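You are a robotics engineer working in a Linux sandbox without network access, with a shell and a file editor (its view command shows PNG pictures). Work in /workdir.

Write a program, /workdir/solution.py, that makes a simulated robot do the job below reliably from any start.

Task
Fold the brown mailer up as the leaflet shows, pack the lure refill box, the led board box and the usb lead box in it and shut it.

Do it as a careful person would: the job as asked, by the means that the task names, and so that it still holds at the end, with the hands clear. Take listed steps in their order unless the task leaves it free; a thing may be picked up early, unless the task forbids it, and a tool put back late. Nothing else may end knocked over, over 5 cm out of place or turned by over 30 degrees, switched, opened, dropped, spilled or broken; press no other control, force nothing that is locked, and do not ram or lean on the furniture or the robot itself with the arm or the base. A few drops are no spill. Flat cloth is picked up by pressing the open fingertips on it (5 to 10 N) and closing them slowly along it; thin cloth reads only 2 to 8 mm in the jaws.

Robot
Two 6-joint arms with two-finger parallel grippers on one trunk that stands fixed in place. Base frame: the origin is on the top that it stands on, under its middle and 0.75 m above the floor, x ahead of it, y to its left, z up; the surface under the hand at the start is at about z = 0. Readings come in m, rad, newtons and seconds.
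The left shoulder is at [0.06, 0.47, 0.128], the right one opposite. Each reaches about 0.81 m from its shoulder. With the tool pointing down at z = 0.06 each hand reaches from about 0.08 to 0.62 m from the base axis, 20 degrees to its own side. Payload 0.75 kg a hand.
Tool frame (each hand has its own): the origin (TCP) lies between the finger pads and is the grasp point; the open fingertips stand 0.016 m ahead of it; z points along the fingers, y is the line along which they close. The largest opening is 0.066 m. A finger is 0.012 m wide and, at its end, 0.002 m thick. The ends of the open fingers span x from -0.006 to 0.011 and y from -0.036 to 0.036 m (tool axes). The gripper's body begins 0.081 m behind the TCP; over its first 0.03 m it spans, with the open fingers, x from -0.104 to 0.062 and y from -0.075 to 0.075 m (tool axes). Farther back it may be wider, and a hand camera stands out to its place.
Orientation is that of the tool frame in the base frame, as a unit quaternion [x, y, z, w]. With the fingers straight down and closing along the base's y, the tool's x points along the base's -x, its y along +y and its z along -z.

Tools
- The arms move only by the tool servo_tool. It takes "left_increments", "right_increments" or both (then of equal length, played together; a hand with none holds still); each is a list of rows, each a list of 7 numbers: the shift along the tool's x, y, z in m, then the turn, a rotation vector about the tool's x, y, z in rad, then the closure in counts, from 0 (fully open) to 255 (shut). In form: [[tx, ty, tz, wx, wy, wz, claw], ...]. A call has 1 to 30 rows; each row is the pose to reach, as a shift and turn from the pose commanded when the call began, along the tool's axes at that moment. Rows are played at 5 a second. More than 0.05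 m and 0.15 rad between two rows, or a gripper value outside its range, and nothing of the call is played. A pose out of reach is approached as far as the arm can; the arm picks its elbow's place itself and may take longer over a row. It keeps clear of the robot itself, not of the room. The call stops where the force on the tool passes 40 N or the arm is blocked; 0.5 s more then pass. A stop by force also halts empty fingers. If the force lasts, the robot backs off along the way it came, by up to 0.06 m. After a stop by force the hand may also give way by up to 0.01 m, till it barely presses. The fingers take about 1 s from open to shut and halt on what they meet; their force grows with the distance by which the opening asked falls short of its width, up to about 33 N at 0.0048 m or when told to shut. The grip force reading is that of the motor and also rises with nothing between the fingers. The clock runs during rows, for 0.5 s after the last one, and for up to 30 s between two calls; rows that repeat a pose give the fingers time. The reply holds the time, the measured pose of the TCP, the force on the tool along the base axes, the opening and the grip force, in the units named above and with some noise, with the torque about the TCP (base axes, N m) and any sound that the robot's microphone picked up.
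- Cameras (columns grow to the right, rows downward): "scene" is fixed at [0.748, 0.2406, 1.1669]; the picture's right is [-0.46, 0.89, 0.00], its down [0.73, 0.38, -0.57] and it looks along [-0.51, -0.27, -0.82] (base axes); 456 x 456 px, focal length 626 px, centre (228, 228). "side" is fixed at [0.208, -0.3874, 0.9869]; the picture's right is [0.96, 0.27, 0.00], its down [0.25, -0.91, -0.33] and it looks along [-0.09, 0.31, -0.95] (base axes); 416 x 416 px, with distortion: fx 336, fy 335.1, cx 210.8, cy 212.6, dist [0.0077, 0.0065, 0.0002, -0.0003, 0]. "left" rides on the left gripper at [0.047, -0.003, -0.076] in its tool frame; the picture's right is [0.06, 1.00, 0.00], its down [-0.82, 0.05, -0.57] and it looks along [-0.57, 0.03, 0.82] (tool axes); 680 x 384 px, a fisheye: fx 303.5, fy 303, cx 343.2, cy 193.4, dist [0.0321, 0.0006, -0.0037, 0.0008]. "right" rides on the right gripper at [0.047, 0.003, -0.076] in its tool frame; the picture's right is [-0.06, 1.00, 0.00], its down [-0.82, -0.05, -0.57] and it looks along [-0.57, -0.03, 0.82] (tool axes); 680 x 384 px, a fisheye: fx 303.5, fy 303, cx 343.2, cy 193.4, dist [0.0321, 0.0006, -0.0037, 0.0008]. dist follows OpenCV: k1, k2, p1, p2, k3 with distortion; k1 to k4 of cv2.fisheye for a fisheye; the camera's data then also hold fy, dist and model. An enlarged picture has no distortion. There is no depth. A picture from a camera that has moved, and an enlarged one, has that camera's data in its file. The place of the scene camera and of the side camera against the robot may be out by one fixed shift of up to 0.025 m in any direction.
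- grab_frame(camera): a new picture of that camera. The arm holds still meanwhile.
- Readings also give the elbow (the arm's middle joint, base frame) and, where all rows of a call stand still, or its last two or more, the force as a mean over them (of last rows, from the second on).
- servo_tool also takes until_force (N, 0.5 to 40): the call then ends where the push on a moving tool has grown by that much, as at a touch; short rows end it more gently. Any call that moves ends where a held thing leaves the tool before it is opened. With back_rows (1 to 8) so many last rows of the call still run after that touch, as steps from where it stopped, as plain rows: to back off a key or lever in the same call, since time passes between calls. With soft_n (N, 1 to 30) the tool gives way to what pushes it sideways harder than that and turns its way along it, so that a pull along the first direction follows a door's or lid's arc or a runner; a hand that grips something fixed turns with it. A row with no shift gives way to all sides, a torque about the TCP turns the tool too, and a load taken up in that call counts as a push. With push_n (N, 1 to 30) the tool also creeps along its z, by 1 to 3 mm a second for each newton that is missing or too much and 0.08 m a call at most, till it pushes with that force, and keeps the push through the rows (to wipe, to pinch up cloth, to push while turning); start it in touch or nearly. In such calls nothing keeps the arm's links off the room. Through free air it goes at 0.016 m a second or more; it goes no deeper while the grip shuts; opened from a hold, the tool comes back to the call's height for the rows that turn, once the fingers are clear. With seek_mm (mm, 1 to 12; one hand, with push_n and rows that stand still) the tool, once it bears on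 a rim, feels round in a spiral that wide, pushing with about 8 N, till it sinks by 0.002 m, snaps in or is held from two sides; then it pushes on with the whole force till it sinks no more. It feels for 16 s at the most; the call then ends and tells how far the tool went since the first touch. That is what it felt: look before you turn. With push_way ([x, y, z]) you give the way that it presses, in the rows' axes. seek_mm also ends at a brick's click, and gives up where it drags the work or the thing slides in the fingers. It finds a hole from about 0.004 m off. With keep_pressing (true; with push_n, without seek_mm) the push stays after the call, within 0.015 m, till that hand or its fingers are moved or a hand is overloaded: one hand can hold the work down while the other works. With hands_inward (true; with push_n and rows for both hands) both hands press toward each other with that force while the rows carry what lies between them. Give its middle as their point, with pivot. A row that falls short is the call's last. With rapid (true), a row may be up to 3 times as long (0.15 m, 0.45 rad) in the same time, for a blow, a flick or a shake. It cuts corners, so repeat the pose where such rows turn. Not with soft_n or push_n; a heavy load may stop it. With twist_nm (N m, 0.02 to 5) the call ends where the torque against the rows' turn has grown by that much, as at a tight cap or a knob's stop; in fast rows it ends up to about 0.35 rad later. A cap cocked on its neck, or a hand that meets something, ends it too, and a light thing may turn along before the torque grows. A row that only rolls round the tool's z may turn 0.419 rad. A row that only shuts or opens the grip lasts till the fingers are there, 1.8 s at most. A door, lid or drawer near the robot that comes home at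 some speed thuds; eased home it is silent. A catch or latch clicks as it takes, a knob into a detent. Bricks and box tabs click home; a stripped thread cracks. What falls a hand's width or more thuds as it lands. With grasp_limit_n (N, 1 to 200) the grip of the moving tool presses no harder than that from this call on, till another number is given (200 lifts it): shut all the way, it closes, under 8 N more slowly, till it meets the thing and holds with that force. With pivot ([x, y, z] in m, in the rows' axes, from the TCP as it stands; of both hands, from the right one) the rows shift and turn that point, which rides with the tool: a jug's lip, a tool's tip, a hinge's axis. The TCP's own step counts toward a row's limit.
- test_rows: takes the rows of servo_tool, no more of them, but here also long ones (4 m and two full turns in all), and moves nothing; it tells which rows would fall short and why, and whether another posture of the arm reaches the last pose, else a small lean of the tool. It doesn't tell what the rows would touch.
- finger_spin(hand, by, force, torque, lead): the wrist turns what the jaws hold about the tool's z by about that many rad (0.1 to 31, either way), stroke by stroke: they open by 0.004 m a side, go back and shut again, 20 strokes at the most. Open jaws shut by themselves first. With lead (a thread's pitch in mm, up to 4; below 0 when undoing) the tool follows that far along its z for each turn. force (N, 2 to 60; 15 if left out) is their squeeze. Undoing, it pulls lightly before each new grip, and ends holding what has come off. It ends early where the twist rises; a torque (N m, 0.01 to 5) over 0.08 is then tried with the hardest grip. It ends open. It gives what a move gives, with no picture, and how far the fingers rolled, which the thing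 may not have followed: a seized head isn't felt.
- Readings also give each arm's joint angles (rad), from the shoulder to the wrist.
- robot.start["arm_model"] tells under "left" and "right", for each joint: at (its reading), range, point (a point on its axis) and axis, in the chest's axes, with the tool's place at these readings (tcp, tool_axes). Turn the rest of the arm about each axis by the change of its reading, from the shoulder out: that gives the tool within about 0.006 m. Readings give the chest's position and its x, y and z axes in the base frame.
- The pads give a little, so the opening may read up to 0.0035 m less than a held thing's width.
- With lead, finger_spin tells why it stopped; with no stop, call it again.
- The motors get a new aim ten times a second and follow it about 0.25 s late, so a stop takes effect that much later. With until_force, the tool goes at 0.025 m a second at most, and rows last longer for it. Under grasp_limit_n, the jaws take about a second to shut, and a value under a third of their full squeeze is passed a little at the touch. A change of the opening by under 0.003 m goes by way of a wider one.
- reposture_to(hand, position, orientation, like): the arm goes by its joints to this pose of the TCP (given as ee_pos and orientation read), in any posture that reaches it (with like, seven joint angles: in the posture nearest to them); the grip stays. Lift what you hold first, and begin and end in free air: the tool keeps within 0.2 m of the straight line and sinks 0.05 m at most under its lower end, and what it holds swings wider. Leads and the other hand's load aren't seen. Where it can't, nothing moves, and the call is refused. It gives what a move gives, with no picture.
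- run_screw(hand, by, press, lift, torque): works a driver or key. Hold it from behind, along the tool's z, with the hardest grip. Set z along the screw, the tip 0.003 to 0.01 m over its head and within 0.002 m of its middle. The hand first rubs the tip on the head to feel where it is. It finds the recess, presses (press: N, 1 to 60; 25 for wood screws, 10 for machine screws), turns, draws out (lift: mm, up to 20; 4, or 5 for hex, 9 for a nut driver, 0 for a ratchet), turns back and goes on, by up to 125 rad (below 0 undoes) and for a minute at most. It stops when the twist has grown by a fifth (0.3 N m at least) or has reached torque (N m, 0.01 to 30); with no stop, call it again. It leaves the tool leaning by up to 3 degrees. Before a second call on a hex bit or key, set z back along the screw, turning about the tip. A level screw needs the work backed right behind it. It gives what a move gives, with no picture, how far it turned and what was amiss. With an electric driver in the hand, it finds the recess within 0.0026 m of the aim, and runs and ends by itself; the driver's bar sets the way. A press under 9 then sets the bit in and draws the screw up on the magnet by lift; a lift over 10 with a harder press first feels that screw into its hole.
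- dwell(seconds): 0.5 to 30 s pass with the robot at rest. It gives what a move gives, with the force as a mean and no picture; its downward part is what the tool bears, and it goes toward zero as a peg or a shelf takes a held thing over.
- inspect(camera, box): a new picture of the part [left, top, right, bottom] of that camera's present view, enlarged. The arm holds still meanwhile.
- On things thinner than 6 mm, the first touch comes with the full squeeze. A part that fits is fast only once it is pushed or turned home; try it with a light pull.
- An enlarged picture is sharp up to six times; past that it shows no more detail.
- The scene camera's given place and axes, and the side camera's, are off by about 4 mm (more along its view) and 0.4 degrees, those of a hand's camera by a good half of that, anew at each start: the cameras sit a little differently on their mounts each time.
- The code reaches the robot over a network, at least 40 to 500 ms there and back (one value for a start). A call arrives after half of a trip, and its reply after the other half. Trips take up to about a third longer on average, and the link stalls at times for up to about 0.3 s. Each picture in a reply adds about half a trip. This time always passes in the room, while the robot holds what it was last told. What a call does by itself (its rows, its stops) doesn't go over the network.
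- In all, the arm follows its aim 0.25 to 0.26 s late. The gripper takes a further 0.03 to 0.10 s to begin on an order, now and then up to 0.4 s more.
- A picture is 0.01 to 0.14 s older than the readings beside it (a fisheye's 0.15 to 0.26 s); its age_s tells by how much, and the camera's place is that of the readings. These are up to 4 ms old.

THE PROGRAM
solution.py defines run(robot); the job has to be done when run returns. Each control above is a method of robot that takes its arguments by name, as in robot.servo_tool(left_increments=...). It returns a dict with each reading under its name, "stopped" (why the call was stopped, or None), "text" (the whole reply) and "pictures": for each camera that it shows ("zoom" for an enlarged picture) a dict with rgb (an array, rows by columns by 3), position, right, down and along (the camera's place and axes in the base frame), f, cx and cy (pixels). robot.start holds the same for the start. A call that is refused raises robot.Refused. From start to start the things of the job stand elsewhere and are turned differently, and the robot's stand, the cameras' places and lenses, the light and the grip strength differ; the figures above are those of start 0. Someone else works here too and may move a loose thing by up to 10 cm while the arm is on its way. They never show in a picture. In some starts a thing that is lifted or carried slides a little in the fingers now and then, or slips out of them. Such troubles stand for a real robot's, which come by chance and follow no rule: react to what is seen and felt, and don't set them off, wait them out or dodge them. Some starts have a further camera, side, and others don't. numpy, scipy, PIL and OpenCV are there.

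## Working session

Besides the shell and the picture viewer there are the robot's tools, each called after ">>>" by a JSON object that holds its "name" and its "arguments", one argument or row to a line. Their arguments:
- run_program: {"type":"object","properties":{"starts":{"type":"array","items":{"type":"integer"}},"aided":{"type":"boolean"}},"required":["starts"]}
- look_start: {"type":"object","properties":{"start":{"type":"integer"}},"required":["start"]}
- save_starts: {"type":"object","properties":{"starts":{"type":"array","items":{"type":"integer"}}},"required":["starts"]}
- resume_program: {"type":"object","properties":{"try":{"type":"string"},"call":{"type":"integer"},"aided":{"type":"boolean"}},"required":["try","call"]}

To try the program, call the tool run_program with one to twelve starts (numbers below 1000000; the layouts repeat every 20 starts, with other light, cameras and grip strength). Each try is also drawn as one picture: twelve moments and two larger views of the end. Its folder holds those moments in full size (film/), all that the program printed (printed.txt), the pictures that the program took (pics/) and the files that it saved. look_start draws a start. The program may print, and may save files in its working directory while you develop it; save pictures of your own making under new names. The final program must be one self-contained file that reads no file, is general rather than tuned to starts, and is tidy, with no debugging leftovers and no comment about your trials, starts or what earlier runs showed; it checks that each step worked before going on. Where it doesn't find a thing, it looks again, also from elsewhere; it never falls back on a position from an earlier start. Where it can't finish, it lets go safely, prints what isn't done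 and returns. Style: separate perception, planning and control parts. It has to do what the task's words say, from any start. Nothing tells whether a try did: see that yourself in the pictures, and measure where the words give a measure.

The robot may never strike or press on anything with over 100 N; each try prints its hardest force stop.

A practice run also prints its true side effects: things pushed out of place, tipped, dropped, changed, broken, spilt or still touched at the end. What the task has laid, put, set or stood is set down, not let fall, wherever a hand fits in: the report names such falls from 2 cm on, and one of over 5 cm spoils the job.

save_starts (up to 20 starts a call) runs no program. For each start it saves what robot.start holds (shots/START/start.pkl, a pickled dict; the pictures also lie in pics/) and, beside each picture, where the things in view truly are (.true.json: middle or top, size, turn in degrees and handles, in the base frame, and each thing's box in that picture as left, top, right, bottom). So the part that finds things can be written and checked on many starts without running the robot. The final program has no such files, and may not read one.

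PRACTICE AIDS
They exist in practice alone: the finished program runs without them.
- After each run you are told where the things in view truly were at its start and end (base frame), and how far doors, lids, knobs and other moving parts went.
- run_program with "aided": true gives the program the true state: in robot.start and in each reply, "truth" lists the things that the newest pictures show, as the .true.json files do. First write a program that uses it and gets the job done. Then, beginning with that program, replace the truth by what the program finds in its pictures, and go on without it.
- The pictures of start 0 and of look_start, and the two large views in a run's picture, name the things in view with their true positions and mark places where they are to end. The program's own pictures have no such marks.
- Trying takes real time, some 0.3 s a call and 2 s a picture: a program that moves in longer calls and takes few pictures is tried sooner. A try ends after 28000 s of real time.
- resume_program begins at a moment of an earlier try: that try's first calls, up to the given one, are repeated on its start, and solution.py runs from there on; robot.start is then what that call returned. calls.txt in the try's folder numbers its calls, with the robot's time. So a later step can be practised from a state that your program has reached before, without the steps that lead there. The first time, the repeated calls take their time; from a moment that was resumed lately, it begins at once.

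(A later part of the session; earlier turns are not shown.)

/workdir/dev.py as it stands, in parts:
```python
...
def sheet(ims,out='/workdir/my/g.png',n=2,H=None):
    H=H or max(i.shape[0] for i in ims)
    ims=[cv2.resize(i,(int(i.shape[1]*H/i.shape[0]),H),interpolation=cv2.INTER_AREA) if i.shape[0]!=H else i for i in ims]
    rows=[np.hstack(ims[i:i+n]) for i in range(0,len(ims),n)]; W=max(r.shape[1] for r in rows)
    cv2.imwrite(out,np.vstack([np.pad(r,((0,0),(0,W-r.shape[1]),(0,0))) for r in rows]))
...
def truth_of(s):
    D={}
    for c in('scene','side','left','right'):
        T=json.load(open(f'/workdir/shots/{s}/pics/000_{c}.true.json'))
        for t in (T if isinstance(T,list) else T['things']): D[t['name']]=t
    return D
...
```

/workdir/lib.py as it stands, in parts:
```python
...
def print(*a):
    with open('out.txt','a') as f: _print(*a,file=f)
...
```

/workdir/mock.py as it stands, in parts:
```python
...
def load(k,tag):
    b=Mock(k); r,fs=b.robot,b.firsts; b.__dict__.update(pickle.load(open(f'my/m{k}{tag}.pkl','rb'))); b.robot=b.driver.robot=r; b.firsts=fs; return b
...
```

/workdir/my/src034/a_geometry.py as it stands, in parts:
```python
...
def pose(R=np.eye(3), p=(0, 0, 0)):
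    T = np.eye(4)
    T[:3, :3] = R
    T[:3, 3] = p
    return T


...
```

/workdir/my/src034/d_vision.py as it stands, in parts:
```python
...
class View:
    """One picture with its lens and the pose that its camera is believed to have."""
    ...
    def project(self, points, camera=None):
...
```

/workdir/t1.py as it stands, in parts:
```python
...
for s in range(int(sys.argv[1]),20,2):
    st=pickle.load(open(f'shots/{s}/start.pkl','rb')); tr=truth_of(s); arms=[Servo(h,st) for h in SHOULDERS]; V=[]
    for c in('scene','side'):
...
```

```bash
cd /workdir; cat src/d_vision.py
```

```text
# ======================================================================================
# Perception
# ======================================================================================

class View:
    """One picture with its lens and the pose that its camera is believed to have."""

    def __init__(self, picture, source=None, read_q=None):
        self.source, self.read_q = source, read_q
        self.rgb = picture["rgb"].astype(np.float32)
        self.focal = vec(picture["f"], picture.get("fy", picture["f"]))
        self.centre = vec(picture["cx"], picture["cy"]) - 0.5
        self.dist = picture.get("dist")
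        self.fisheye = picture.get("model") == "fisheye"
        u, _, vt = np.linalg.svd(np.column_stack([picture[k] for k in ("right", "down", "along")]))
        self.pose = self.read_pose = pose(u @ vt, 1000 * np.asarray(picture["position"]))
        self.size = self.rgb.shape[1::-1]
        smooth = cv2.GaussianBlur(self.rgb, (0, 0), 0.8) + 8
        self.light = np.log(smooth.mean(2))
        self.brown = np.log(smooth[..., 0] / smooth[..., 2])
        self.green = np.log(smooth[..., 1] / np.sqrt(smooth[..., 0] * smooth[..., 2]))
        self.usable = cv2.erode((smooth.max(2) > 22).astype(np.uint8), np.ones((5, 5)))

    def project(self, points, camera=None):
        p = apply(inverse(self.pose if camera is None else camera), points)
        if self.fisheye:
            r = np.hypot(p[..., 0], p[..., 1]) + 1e-9
            t = np.arctan2(r, p[..., 2])
            scale = t * np.polyval([*self.dist[::-1], 1], t * t) / r
        else:
            scale = 1 / np.maximum(p[..., 2], 1)
            if self.dist is not None:
                r2 = (p[..., 0] ** 2 + p[..., 1] ** 2) * scale ** 2
                scale = scale * (1 + self.dist[0] * r2 + self.dist[1] * r2 * r2)
        return self.centre + self.focal * p[..., :2] * scale[..., None]

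    def rays(self, pixels):
        m = (np.asarray(pixels, float) - self.centre) / self.focal
        r = np.linalg.norm(m, axis=-1, keepdims=True) + 1e-9
        t = r
        for _ in range(4 if self.dist is not None else 0):
            t = r / np.polyval([*self.dist[:4 if self.fisheye else 2][::-1], 1], t * t)
        t = t if self.fisheye else np.arctan(t)
        return np.concatenate([m / r * np.sin(t), np.cos(t)], -1) @ self.pose[:3, :3].T

    def hide_robot(self, arms, own=None, border=4):
        """Mark what the robot covers. arms holds a chain, joint angles and opening for each arm."""
        columns, rows = (np.arange(0, n, 4) + 1.5 for n in self.size)
        rays, eye = self.rays(np.stack(np.meshgrid(columns, rows), -1)), self.pose[:3, 3]
        covered = np.zeros(rays.shape[:2], bool)
        balls = [(POLE_LOW + share * (POLE_HIGH - POLE_LOW), POLE_RADIUS + 5) for share in np.linspace(0, 1, 36)]
        balls += [(25 * Z, FOOT_RADIUS + 6), (60 * Z, FOOT_RADIUS), (POLE_HIGH, 110)]
        for chain, q, opening in arms:
            balls += [(SHOULDERS[chain.side] * vec(1, 1, 0.6), BASE_RADIUS + 15)]
            balls += list(zip(chain.spheres(q), ARM_RADII)) * (chain.side != own)
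            T = chain.tool(q)
            pieces = slice(0, len(FINGERS) + 1 if chain.side == own else None)
            for normals, offsets in zip(PIECE_NORMALS[pieces] @ T[:3, :3].T, piece_offsets(opening)):
                slope = rays @ normals.T
                t = (offsets - normals @ (eye - T[:3, 3])) / (slope + 1e-12)
                covered |= np.where(slope < 0, t, 0).max(-1).clip(0) < np.where(slope > 0, t, np.inf).min(-1)
        for centre, radius in balls:
            reach = np.linalg.norm(centre - eye)
            covered |= rays @ (centre - eye) > np.sqrt(max(reach ** 2 - radius ** 2, 0))
        covered = cv2.resize(covered.astype(np.uint8), self.size, interpolation=cv2.INTER_NEAREST)
        self.usable &= 1 - cv2.dilate(covered, np.ones((2 * border + 1,) * 2))

    @staticmethod
    def sample(layer, pixels, outside=0):
        grid = pixels.reshape(-1, pixels.shape[-2], 2).astype(np.float32)
        return cv2.remap(layer, grid, None, cv2.INTER_LINEAR, borderValue=outside).reshape(pixels.shape[:-1])


Edges = namedtuple("Edges", "panel point outward crease")


def make_edges(spacing=5.0):
    """Points along the cut edges and creases of the blank, and round its four slots."""
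    rows = []

    def trace(index, a, b, outward):
        count = max(1, int(np.linalg.norm(b - a) / spacing))
        for share in (np.arange(count) + 0.5) / count:
            p = a + share * (b - a)
            joined = [i for i, other in enumerate(PANELS.values()) if other.beyond(p + 0.3 * outward) < 0]
            name = NAMES[index]
            notch = name == "front" and abs(p[0]) < 14 and p[1] < -100
            tab = name[0] == "inner" and abs(p[0]) > INNER_END - 1 and 16 < abs(p[1]) < 43
            if not notch and not tab:
                rows.append((index, vec(*p, CARD / 2), vec(*outward, 0), bool(joined)))

    for index, panel in enumerate(PANELS.values()):
        for a, b, outward in zip(panel.outline, np.roll(panel.outline, -1, 0), panel.normals):
            trace(index, a, b, outward)
    return Edges(*map(np.array, zip(*rows)))


EDGES = make_edges()


def first_hit(frames, eye, targets):
    """Which panel each ray from the eye through a target meets first, and at what share of the way."""
    share = np.full(len(targets), np.inf)
    which = np.full(len(targets), -1)
    for index, name in enumerate(NAMES):
        back = inverse(frames[name])
        origin, ways = apply(back, eye), (targets - eye) @ back[:3, :3].T
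        t = (CARD / 2 - origin[2]) / (ways[:, 2] + 1e-12)
        hit = (t > 0) & (t < share) & (PANELS[name].beyond(origin[:2] + t[:, None] * ways[:, :2]) < 0)
        share[hit], which[hit] = t[hit], index
    return which, share


Outline = namedtuple("Outline", "panel flat pixels across bare weight")


def outline_in(view, frames):
    """The edge points that should show in this view: against the surroundings (bare) or against other card.

    Gives their panels, their places in the blank, their pixels, the outward normals in the picture,
    and weights that tell how surely each would be seen.
    """
    T = np.array([frames[name] for name in NAMES])
    R, eye = T[EDGES.panel, :3, :3], view.pose[:3, 3]
    points = np.einsum("nij,nj->ni", R, EDGES.point) + T[EDGES.panel, :3, 3]
    outward, normal = np.einsum("nij,nj->ni", R, EDGES.outward), R[:, :, 2]
    tangent = np.cross(outward, normal)
    away = unit(np.cross(tangent, points - eye))
    away *= np.sign(np.sum(away * outward, 1))[:, None]
    rim = np.sign(np.sum(away * normal, 1))[:, None] * CARD / 2
    points = points + rim * normal
    own, beside, beyond = first_hit(frames, eye, np.vstack([points + gap * away for gap in (-5, 0.8, 4)]))[0].reshape(3, -1)
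    faces = scaled(np.sign(np.sum((eye - T[:, :3, 3]) * T[:, :3, 2], 1)), T[:, :3, 2])
    bare = (beside < 0) & (beyond < 0)
    shaded = (own == EDGES.panel) & (beyond >= 0) & (np.sum(faces[own] * faces[beyond], 1) < 0.8)
    pixels = view.project(points)
    along = view.project(points + tangent) - pixels
    weight = np.where(bare, 1, np.where(EDGES.crease, 0.15, 0.5)) * np.clip(np.linalg.norm(along, axis=1), 0.2, 1.5)
    across = unit(np.column_stack([along[:, 1], -along[:, 0]]))
    across *= np.sign(np.sum(across * (view.project(points + away) - pixels), 1))[:, None]
    keep = (bare | shaded) & (view.sample(view.usable, pixels[None])[0] > 0)
    return Outline(*(part[keep] for part in (EDGES.panel, EDGES.point + rim * Z, pixels, across, bare, weight)))


def find_steps(view, outline, reach):
    """Along each normal, the offset and height of the likeliest step: off the card, or to card of another shade."""
    offsets = np.arange(-reach - 3, reach + 3.1, 0.5)
    line = outline.pixels[:, None] + offsets[:, None] * outline.across[:, None]
    brown, light = (ndimage.gaussian_filter1d(view.sample(layer, line, np.nan), 2.0, axis=1, order=1) * 6.5
                    for layer in (view.brown, view.light))
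    step = np.where(outline.bare[:, None], -brown, 0.7 * np.abs(light) - np.abs(brown))
    clear = ndimage.minimum_filter1d(view.sample(view.usable, line), 9, axis=1) > 0
    step = np.where(clear & np.isfinite(step), step, 0)[:, 5:-5]
    offsets = offsets[5:-5]
    peak = np.zeros_like(step, bool)
    peak[:, 1:-1] = (step[:, 1:-1] >= step[:, :-2]) & (step[:, 1:-1] > step[:, 2:])
    peak[:, 1:-1] &= (step[:, :-2] > 0) & (step[:, 2:] > 0)
    best = np.argmax(np.where(peak, np.minimum(step, 0.25), 0) * np.exp(-0.5 * (offsets / reach) ** 2), 1)
    best = np.clip(best, 1, len(offsets) - 2)
    rows = np.arange(len(best))
    before, at, after = step[rows, best - 1], step[rows, best], step[rows, best + 1]
    fine = 0.25 * (before - after) / np.minimum(before - 2 * at + after, -1e-9)
    return offsets[best] + np.clip(fine, -0.25, 0.25), np.where(peak[rows, best], at, 0)


class Fit(namedtuple("Fit", "x covariance met due")):
    """Parameters and their covariance; for each panel, how much of its edges was met and how much was due."""

    @property
    def share(self):
        return self.met.sum() / max(self.due.sum(), 1)

    @property
    def merit(self):
        return self.met.sum() - 0.5 * self.due.sum()


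def fit_outline(views, unpack, spread, reaches, start):
    """Find the parameters for which the mailer's edges lie on those in the views.

    unpack turns parameters into a Mailer and one camera pose per view; spread is their prior deviation from zero.
    """
    x = start.copy()

    def misses(params):
        mailer, cameras = unpack(params)
        T = np.array(list(mailer.frames().values()))
        return np.concatenate([
            np.sum((view.project(np.einsum("nij,nj->ni", T[seen.panel, :3, :3], seen.flat) + T[seen.panel, :3, 3], camera)
                    - seen.pixels) * seen.across, 1) / (slack * np.where(seen.bare, 1, 1.8))
            for view, camera, seen, slack in zip(views, cameras, matches, slacks)])

    for reach in reaches:
        mailer, cameras = unpack(x)
        frames, matches, due = mailer.frames(), [], []
        for view, camera in zip(views, cameras):
            view.pose = camera
            outline = outline_in(view, frames)
            offset, height = find_steps(view, outline, reach) if len(outline.panel) else (np.zeros(0),) * 2
            seen = outline._replace(pixels=outline.pixels + offset[:, None] * outline.across)
            matches.append(Outline(*(part[height > 0.06] for part in seen)))
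            due.append(outline)
        slacks = [max(1, 0.7 * view.focal[0] / np.linalg.norm(view.pose[:3, 3] - mailer.place[:3, 3])) for view in views]
        miss = misses(x)
        J = np.column_stack([(misses(x + d) - miss) / 1e-3 for d in np.diag(1e-3 * spread)])
        step = np.zeros(len(x))
        for scale in np.geomspace(reach, max(reach / 4, 0.8), 5):
            weight = 1 / (1 + ((miss + J @ step) / scale) ** 2) ** 2 / max(reach / 3, 1.0) ** 2
            information = J.T @ (weight[:, None] * J) + np.eye(len(x))
            step = -np.linalg.solve(information, J.T @ (weight * miss) + x / spread)
        x = x + step * spread

    def tally(outlines, counted):
        panels, weights = np.hstack([(outline.panel, outline.weight) for outline in outlines])
        return np.bincount(panels.astype(int), weights * counted, len(NAMES))

    return Fit(x, np.linalg.inv(information) * np.outer(spread, spread), tally(matches, np.abs(miss + J @ step) < 1.5), tally(due, 1))


def agreement(views, mailer, cameras, blur):
    """A quick measure of how well the mailer's silhouette parts card from other things, to within so many pixels."""
    frames, total = mailer.frames(), 0
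    for view, camera in zip(views, cameras):
        view.pose = camera
        outline = outline_in(view, frames)
        if outline.bare.any():
            sides = (outline.pixels[:, None] + blur * vec(-0.8, -0.3, 0.3, 0.8)[:, None] * outline.across[:, None])[outline.bare]
            steps = view.sample(view.brown, sides) @ vec(1, 1, -1, -1) / 2
            total += np.sum((np.clip(steps, -0.25, 0.25) - 0.03) * view.sample(view.usable, sides).min(1))
    return total


def fit_best(views, unpack, spread, starts, reach, enough=lambda fit: fit.share > 0.85):
    """The best of fit_outline from these starts; ends early with one that is good enough."""
    best = None
    for start in starts:
        fit = fit_outline(views, unpack, spread, [*np.geomspace(reach, 3, 5), 2.5], start)
        best = fit if best is None or fit.merit > best.merit + 3 else best
        if enough(best):
            break
    for view, camera in zip(views, unpack(best.x)[1]):
        view.pose = camera
    return best


def likely_starts(views, unpack, spread, count, reach):
    """Zero, and then the likeliest few of many draws from the prior."""
    yield 0 * spread
    draws = np.random.default_rng(0).normal(0, spread, (count, len(spread)))
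    yield from sorted(draws, key=lambda x: -agreement(views, *unpack(x), reach))[:3]


class Sight(namedtuple("Sight", "mailer share doubts")):
    def doubtful(self, creases):
        return [name for name in creases if self.doubts[name] > 9]


def measure(views, expected, before):
    """Fit the mailer's place and folds to the views; it is as expected, as it was before, or somewhere between.

    The doubts tell for each crease by how many degrees its angle may be off.
    """
    angles, earlier = (vec(*(mailer.folds[name] for name in CREASES)) for mailer in (expected, before))
    back = inverse(expected.place) @ before.place
    change = np.concatenate([back[:2, 3], [heading(back)], earlier - angles, np.zeros(2 * len(views))])
    spread = np.concatenate([[5, 5, 0.03], 0.003 + 0.02 * np.minimum(10 * np.abs(angles), 1 + np.abs(angles)), np.full(2 * len(views), 0.002)])
    spread += np.minimum(0.3 * np.abs(change), 3 * spread + 0.2)
    cameras, cuts = [view.pose for view in views], [3, 3 + len(CREASES)]

    def unpack(x):
        shift, bends, pans = np.split(x, cuts)
        return (Mailer(expected.place @ planar(*shift), zip(CREASES, angles + bends)),
                [camera @ pose(turn([*pan, 0])) for camera, pan in zip(cameras, pans.reshape(-1, 2))])

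    def missed(fit):
        return (fit.met < 0.45 * fit.due - 4)[1:]

    def search(starts):
        return fit_best(views, unpack, spread, starts, 18, lambda fit: fit.share > 0.75 and not missed(fit).any())

    fit = search([share * change for share in (0, 0.4, 1)[:3 if change.any() else 1]])
    for crease in np.flatnonzero(missed(fit))[:2] if fit.share > 0.6 else ():
        spread[3 + crease] = 0.4
        fit = search([fit.x + rad(angle) * np.eye(len(spread))[3 + crease] for angle in (0, 20, -20, 42, -42)])
    deviations = np.degrees(np.sqrt(np.split(np.diag(fit.covariance), cuts)[1]))
    mailer = unpack(fit.x)[0]
    mailer = mailer.folded({name: 0.0 for name, angle in mailer.folds.items() if abs(angle) < rad(2.5)})
    return Sight(mailer, fit.share, dict(zip(CREASES, np.where(missed(fit), 90, 3 * deviations))))


# ---- Calibration of arms and cameras against the flat blank ----

Sighting = namedtuple("Sighting", "source read_q read_pose relative weights")
TIP_CORNERS = np.array([(7.6, -33.3, TIP), (7.6, 33.3, TIP)])
FIXED_SPREAD = vec(12, 12, 12, .006, .006, .006)
SIGHTING_NOISE = vec(.4, .4, .4, .0012, .0012, .0012)


def find_tips(view, mount):
    """The pixels of the far corners of the open fingertips in a hand camera's view."""
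    found = []
    for expected, inward in zip(view.project(TIP_CORNERS, mount), (1, -1)):
        window = expected + np.stack(np.meshgrid(*[np.arange(-22, 22, 0.25)] * 2), -1)
        grey = view.sample(view.rgb.mean(2), window)
        finger = np.percentile(grey, 6)
        level = min((finger + np.percentile(grey, 65)) / 2, 1.5 * finger + 15)
        _, regions = cv2.connectedComponents((grey < level).astype(np.uint8))
        dark = window[regions == np.bincount(regions[grey <= finger]).argmax()]
        found.append(dark[np.argsort(dark @ vec(inward, -1))[-6:]].mean(0))
    return np.array(found)


class Calibration:
    """The errors of both arms and of the fixed cameras, as far as the sightings tell them."""

    SPREADS = {"left": Chain.SPREAD, "right": Chain.SPREAD, "scene": FIXED_SPREAD, "side": FIXED_SPREAD}

    def __init__(self):
        self.errors = {source: 0 * spread for source, spread in self.SPREADS.items()}
        self.sightings = []
        self.lenses, self.tips = {}, {side: [] for side in SHOULDERS}

    def camera(self, shot, errors=None):
        errors = (errors or self.errors)[shot.source]
        if shot.source in SHOULDERS:
            return Chain(shot.source, errors).camera(shot.read_q, shot.read_pose)
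        return nudged(shot.read_pose, errors)

    def count(self, source):
        return sum(sighting.source == source for sighting in self.sightings)

    def sight(self, view, blank):
        """Fit one view of the flat blank and keep what it tells; gives the fit."""
        guess, rough = self.camera(view), self.count(view.source) < 3
        spread = vec(10, 10, 10, .07, .07, .07) * (1 if rough else 0.5)
        if view.source in SHOULDERS:
            reach, mount = 30, inverse(Chain(view.source).tool(view.read_q)) @ view.read_pose
            self.lenses[view.source] = view, mount
            self.tips[view.source].append(find_tips(view, mount))
        else:
            reach, spread = 16, vec(12, 12, 12, .012, .012, .012)

        def unpack(x):
            return blank, [nudged(guess, x)]

        fit = fit_best([view], unpack, spread, likely_starts([view], unpack, spread, 200 if rough else 40, reach), reach)
        if fit.share > 0.7 and fit.met.sum() > 50:
            weights = np.linalg.cholesky(np.linalg.inv(fit.covariance + np.diag(SIGHTING_NOISE ** 2))).T
            self.sightings.append(Sighting(view.source, view.read_q, view.read_pose, inverse(blank.place) @ view.pose, weights))
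        return fit

    def solve(self, blank):
        """Adjust all errors and the blank's place to the sightings; gives the blank."""
        spread = np.concatenate([*self.SPREADS.values(), [20, 20, 0.05]])
        cuts = np.cumsum([len(s) for s in self.SPREADS.values()])

        def unpack(z):
            *errors, (x, y, yaw) = np.split(z * spread, cuts)
            return dict(zip(self.SPREADS, errors)), nudged(blank.place, vec(x, y, 0, 0, 0, yaw))

        def misses(z):
            errors, place = unpack(z)
            blanks = [s.weights @ difference(self.camera(s, errors), place @ s.relative) for s in self.sightings]
            tips = [2 * (view.project(TIP_CORNERS, nudged(mount, errors[side][12:])) - np.median(self.tips[side], 0)).ravel()
                    for side, (view, mount) in self.lenses.items()]
            return np.concatenate([z, *blanks, *tips])

        start = np.concatenate([*self.errors.values(), np.zeros(3)]) / spread
        self.errors, place = unpack(optimize.least_squares(misses, start, loss="soft_l1", f_scale=3, max_nfev=8).x)
        return blank.moved(place)


# ---- The things on the table, found by pairs of spots that differ in a known way ----

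Pattern = namedtuple("Pattern", "layer high low facing", defaults=(Z,))
Parcel = namedtuple("Parcel", "name size tint")
Found = namedtuple("Found", "score place")

BOARD_SIZE, LEAFLET_SIZE, LEAFLET_RUN = vec(130, 280, 12), vec(420, 193, 265), 134.0
PARCELS = [Parcel("lure refill box", vec(75, 46, 16), vec(-0.25, 0.97)),
           Parcel("led board box", vec(70, 50, 16), vec(-0.65, -0.76)),
           Parcel("usb lead box", vec(80, 42, 17), vec(-0.99, 0.12))]


def contrast(view, pattern, places):
    """For each place, from -1 to 1, how much the pattern's high spots exceed its low spots in the view."""
    layer = np.where(view.usable > 0, pattern.layer(view), np.nan).astype(np.float32)
    spots, scores = np.vstack([pattern.high, pattern.low]).astype(np.float32), []
    for part in np.array_split(places.astype(np.float32), len(places) // 2000 + 1):
        points = (part[:, :3, :3].reshape(-1, 3) @ spots.T).reshape(len(part), 3, -1).swapaxes(1, 2) + part[:, None, :3, 3]
        high, low = np.split(view.sample(layer, view.project(points), np.nan), 2, 1)
        scores.append(np.nansum(np.clip((high - low) / 0.22, -1, 1) - 0.4, 1) / (0.6 * len(pattern.high)))
    faced = np.sum(places[:, :3, :3] @ pattern.facing * unit(view.pose[:3, 3] - places[:, :3, 3]), 1) > 0.15
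    return np.maximum(np.concatenate(scores), 0) * faced


def place_grid(xs, ys, degrees):
    x, y, yaw = (grid.ravel() for grid in np.meshgrid(xs, ys, rad(degrees)))
    return stack_poses(spin(2, yaw), np.column_stack([x, y, 0 * x]))


def best_place(views, pattern_for, places, stride, swivel):
    """The place, among these and near the best of them, at which the views show the pattern best."""
    patterns, rng = [pattern_for(view) for view in views], np.random.default_rng(0)
    for kept, share in ((40, 0.5), (12, 0.3), (8, 0.15), (8, 0)):
        scores = sum(contrast(view, pattern, places) for view, pattern in zip(views, patterns) if len(pattern.high))
        best = np.argsort(-scores)[:kept]
        if not share:
            steps = [difference(places[best[0]], place) for place in places[best]]
            return Found(scores[best[0]], nudged(places[best[0]], np.median(steps, 0)))
        x, y, yaw = rng.normal(0, share, (3, 40, 1)) * (np.arange(40) > 0)[:, None]
        places = (places[best] @ stack_poses(spin(2, yaw * rad(swivel)), stride * np.stack([x, y, 0 * x], -1))).reshape(-1, 4, 4)


def rim_spots(half, gap, height, count):
    """Spots that lie so far outside a rectangle (inside if negative), so many to a side."""
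    shares = (np.arange(count) + 0.5) / count * 2 - 1
    return np.array([(*spot, height) for s in (-1, 1) for share in shares
                     for spot in ((s * (half[0] + gap), share * half[1]), (share * half[0], s * (half[1] + gap)))])


def beyond_blank(xy):
    return np.min([panel.beyond(xy) for panel in PANELS.values()], 0)


def find_blank(views):
    outside = EDGES.point + 16 * EDGES.outward
    rim = np.flatnonzero(beyond_blank(outside[:, :2]) > 12)[::7]
    pattern = Pattern(lambda view: view.brown, (EDGES.point - 14 * EDGES.outward)[rim], outside[rim])
    places = place_grid(np.arange(-100, 500, 22), np.arange(-400, 401, 22), np.arange(0, 360, 7.5))
    return best_place(views, lambda view: pattern, places, 22, 7.5)


def relocate(views, mailer):
    """The mailer, folded as it is, moved to where in the neighbourhood its silhouette shows best."""
    frames = mailer.frames()

    def silhouette(view):
        outline, eye = outline_in(view, frames), view.pose[:3, 3]
        rim = np.flatnonzero(outline.bare)[::5]
        reach = np.linalg.norm(mailer.place[:3, 3] - eye)
        depths = vec(*(np.linalg.norm(apply(frames[NAMES[outline.panel[i]]], outline.flat[i]) - eye) for i in rim))
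        spots = [eye + scaled(depths, view.rays((outline.pixels + gap * view.focal / reach * outline.across)[rim])) for gap in (-10, 10)]
        return Pattern(lambda view: view.brown, *(apply(inverse(mailer.place), side) for side in spots))

    places = mailer.place @ place_grid(*[np.arange(-120, 121, 15)] * 2, np.arange(-42, 43, 7))
    return mailer.moved(best_place(views, silhouette, places, 15, 7).place)


def find_board(views, blank):
    """The spares board is browner than the table round it and than the boxes along its middle."""
    half, top = BOARD_SIZE[:2] / 2, BOARD_SIZE[2]
    boxes = np.array([(0, y, top + 16) for y in (-88, 0, 88) for _ in (-1, 1)])
    between = np.array([(x, y, top) for y in (-88, 0, 88) for x in (-54, 54)])
    pattern = Pattern(lambda view: view.brown, np.vstack([rim_spots(half - 8, -2, top, 4), between, between]),
                      np.vstack([rim_spots(half - 8, 26, 3, 4), boxes - 8 * Y, boxes + 8 * Y]))
    places = place_grid(np.arange(-200, 600, 14), np.arange(-500, 501, 14), np.arange(0, 180, 7.5))
    places = places[beyond_blank(apply(inverse(blank.place), places[:, :3, 3])[:, :2]) > 50]
    return best_place(views, lambda view: pattern, places, 14, 7.5)


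def find_leaflet(views, blank):
    """The leaflet's pictures are darker and browner than the paper round them; it is turned toward the blank."""
    slope = unit(vec(0, LEAFLET_RUN, LEAFLET_SIZE[2]))
    pictures = [(u, 40, 76, 42) for u in (-100, 100)] * 2 + [(u, 130, 54, 44) for u in (-150, -50, 50)]
    pictures += [(u, 218, 50, 44) for u in (-150, -50, 50, 150)]
    spots = [[(u, h), (u + du, max(h + dh, 3))] for u, h, wide, high in pictures for du, dh in ((-wide, 0), (wide, 0), (0, high), (0, -high))]
    spots += [[(50, 130), (u, 130)] for u in (130, 170)]
    ink, paper = np.moveaxis(np.array(spots) @ np.array([X, slope]) - LEAFLET_SIZE[1] / 2 * Y, 1, 0)
    pattern = Pattern(lambda view: 0.7 * view.brown - 0.4 * view.light, ink, paper, np.cross(X, slope))
    places = place_grid(np.arange(-650, 850, 22), np.arange(-750, 751, 22), np.arange(0, 360, 7.5))
    way = blank.place[:3, 3] - places[:, :3, 3]
    apart = np.linalg.norm(way, axis=1)
    places = places[(apart > 200) & (apart < 750) & (np.sum(way * places[:, :3, 1], 1) < -0.6 * apart)]
    return best_place(views, lambda view: pattern, places, 22, 7.5)


def find_parcel(views, parcel, near, reach, height):
    """A small box that stands at this height within reach of a spot: first by its colour, then by its rim."""
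    half, top = parcel.size[:2] / 2, height + parcel.size[2]

    def colour(view):
        tint = np.dstack([view.brown - np.median(view.brown), 2 * (view.green - np.median(view.green))])
        return np.clip(tint @ parcel.tint - 1.5 * np.abs(tint @ (parcel.tint[::-1] * (1, -1))), 0, 0.25)

    def printed(view):
        tint = np.hypot(np.minimum(view.brown - np.median(view.brown), 0), 2 * (view.green - np.median(view.green)))
        return np.maximum(ramp(tint, 0.12, 0.4), ramp(view.light - np.median(view.light) - view.brown.clip(0), 0.1, 0.4)) * 0.22

    def rim(view):
        shifts = [(apply(inverse(rough.place), view.pose[:3, 3]) - top * Z) * vec(1, 1, 0)] * 2
        outside = np.vstack([rim_spots(half - 3, gap, top, 5) for gap in (4.5, 6, 8, 11)])
        outside[:, 2] -= parcel.size[2] * (np.sum(np.sign(outside) * (np.abs(outside) > (*half, np.inf)) * shifts[0], 1) > 0)
        return Pattern(printed, np.vstack([rim_spots(half - 3, gap, top, 5) for gap in (1.5, 0, -2, -5)]), outside)

    blob = Pattern(colour, rim_spots(vec(6, 6), 4, top, 3), rim_spots(vec(30, 30), 20, top, 3))
    offsets = np.arange(-reach, reach + 1, 8.0)
    rough = best_place(views, lambda view: blob, place_grid(near[0] + offsets, near[1] + offsets, [0]), 8, 0)
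    whole = Pattern(printed, np.vstack([rim_spots(half - 5, gap, top, 4) for gap in (0, -8)]),
                    np.vstack([rim_spots(half, gap, top - 8, 4) for gap in (7, 13)]))
    offsets = np.arange(-24, 25, 4.0)
    placed = best_place(views, lambda view: whole, rough.place @ place_grid(offsets, offsets, np.arange(0, 180, 7.5)), 4, 7.5)
    rough, seen = placed, rough.score
    fine = best_place(views, rim, rough.place @ place_grid(*[np.arange(-6, 7, 2.0)] * 2, np.arange(-9, 10, 3)), 2, 3)
    return Found(min(seen, fine.score), fine.place)
```

```bash
cd /workdir; ls my | tr '\n' ' '; ls runs | tr '\n' ' '; python3 -c "
import json
T=json.load(open('shots/8/pics/000_scene.true.json')); T=T if isinstance(T,list) else T['things']
for t in T[:30]:
    if 'mailer ' not in t['name'] or 'inside' in t['name'] or 'tuck' in t['name'] : print(t)"
```

```text
a.png a.txt b.png b.txt cal cal016.pkl g.png g2.png g_job_old.py leaf.png m0.pkl m1.pkl m10.pkl m11.pkl m12.pkl m13.pkl m14.pkl m15.pkl m16.pkl m17.pkl m18.pkl m19.pkl m2.pkl m3.pkl m4.pkl m5.pkl m6.pkl m7.pkl m8.pkl m9.pkl ortho.png rooms0.pkl rooms1.pkl sc_a.png sc_b.png sd_a.png src034 002_start9 003_start9 004_start9 005_start9 006_start8 007_start8 008_start8 009_start8 010_start2 010_start8 011_start8 012_start8 013_start8 014_start15 015_start8 016_start8 017_start8 018_start28 018_start48 018_start8 019_start8 020_start8 021_start8 022_start8 023_start8 024_start8 025_start8 026_start8 027_start8 028_start8 029_start8 030_start8 031_start4 031_start8 032_start4 032_start8 033_start4 033_start8 034_start4 034_start8 {'name': 'brown mailer', 'centre': [0.206, -0.016, 0.002], 'size': [0.186, 0.113, 0.003], 'yaw': -109.0, 'tilt': 0, 'foot_top_z': [0.0, 0.003], 'box': [204, 240, 278, 296]}
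{'name': 'lure refill box', 'centre': [0.133, -0.321, 0.02], 'size': [0.075, 0.046, 0.016], 'yaw': -94.0, 'tilt': 0, 'foot_top_z': [0.012, 0.028], 'box': [302, 198, 328, 222]}
{'name': 'brown mailer inside', 'top': [0.21, -0.018, 0.003], 'size': [0.142, 0.086], 'yaw': -109.0}
{'name': 'led board box', 'centre': [0.221, -0.322, 0.02], 'size': [0.07, 0.05, 0.016], 'yaw': -91.0, 'tilt': 0, 'foot_top_z': [0.012, 0.028], 'box': [279, 186, 304, 209]}
{'name': 'usb lead box', 'centre': [0.309, -0.322, 0.021], 'size': [0.08, 0.042, 0.017], 'yaw': -87.0, 'tilt': 0, 'foot_top_z': [0.012, 0.029], 'box': [256, 174, 280, 197]}
{'name': 'spares board', 'centre': [0.221, -0.322, 0.006], 'size': [0.13, 0.28, 0.012], 'yaw': -91.0, 'tilt': 0, 'foot_top_z': [0.0, 0.012], 'box': [244, 169, 340, 234]}
{'name': 'brown mailer tuck flap', 'centre': [0.449, -0.099, 0.002], 'handles': [[0.468, -0.106, 0.002]], 'moves': 'turns', 'axis': [-0.32, -0.95, 0.0], 'pivot': [0.423, -0.09, 0.002], 'now': -0.0, 'shut_open': [90.0, 0.0], 'box': [169, 199, 217, 230]}
```

View /workdir/my/leaf.png

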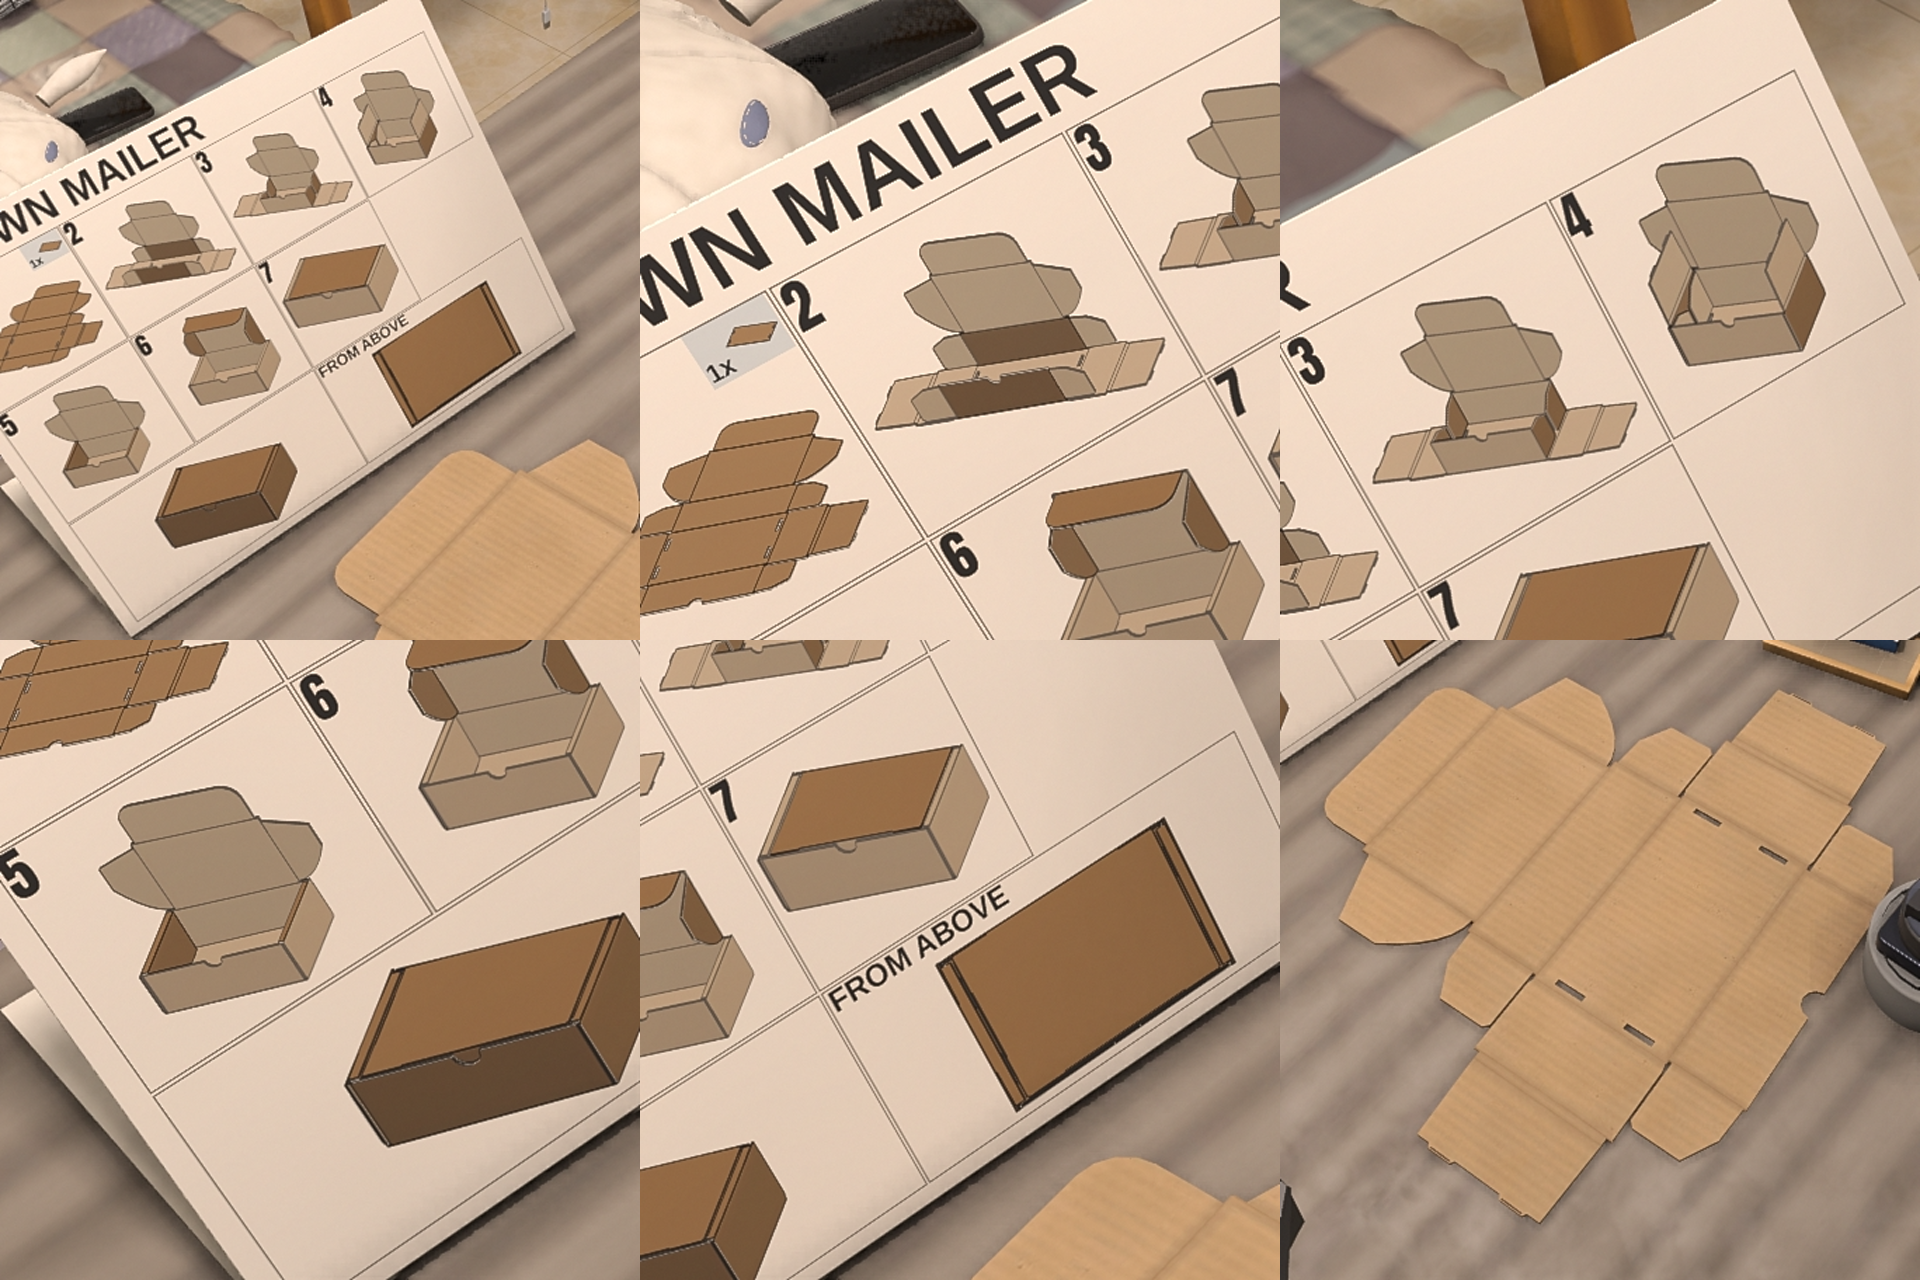

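```bash
cd /workdir
cat > t6.py <<'E'
from dev import *
ims=[]
for s in range(20):
  st=pickle.load(open(f'shots/{s}/start.pkl','rb')); T=truth_of(s)
  for c in ('left','right','scene'):
    v=View(st['pictures'][c],c); p=1000*np.array(T['led board box']['centre']); u=v.project(p); d=np.linalg.norm(p-v.pose[:3,3])
    if (u>40).all() and (u<np.array(v.size)-40).all() and (c!='scene' or s%3==0):
      r=150*v.focal[0]/d; M=np.array([[100/r,0,100-u[0]*100/r],[0,100/r,100-u[1]*100/r]])
      im=cv2.warpAffine(v.rgb[:,:,::-1].astype(np.uint8),M,(200,200),flags=cv2.INTER_CUBIC); cv2.putText(im,f'{s}{c} {d:.0f}',(2,12),0,.4,(0,255,255)); ims.append(im)
print(len(ims)); sheet(ims[:24],n=6)
E
timeout 300 python3 t6.py
```

```text
20
```

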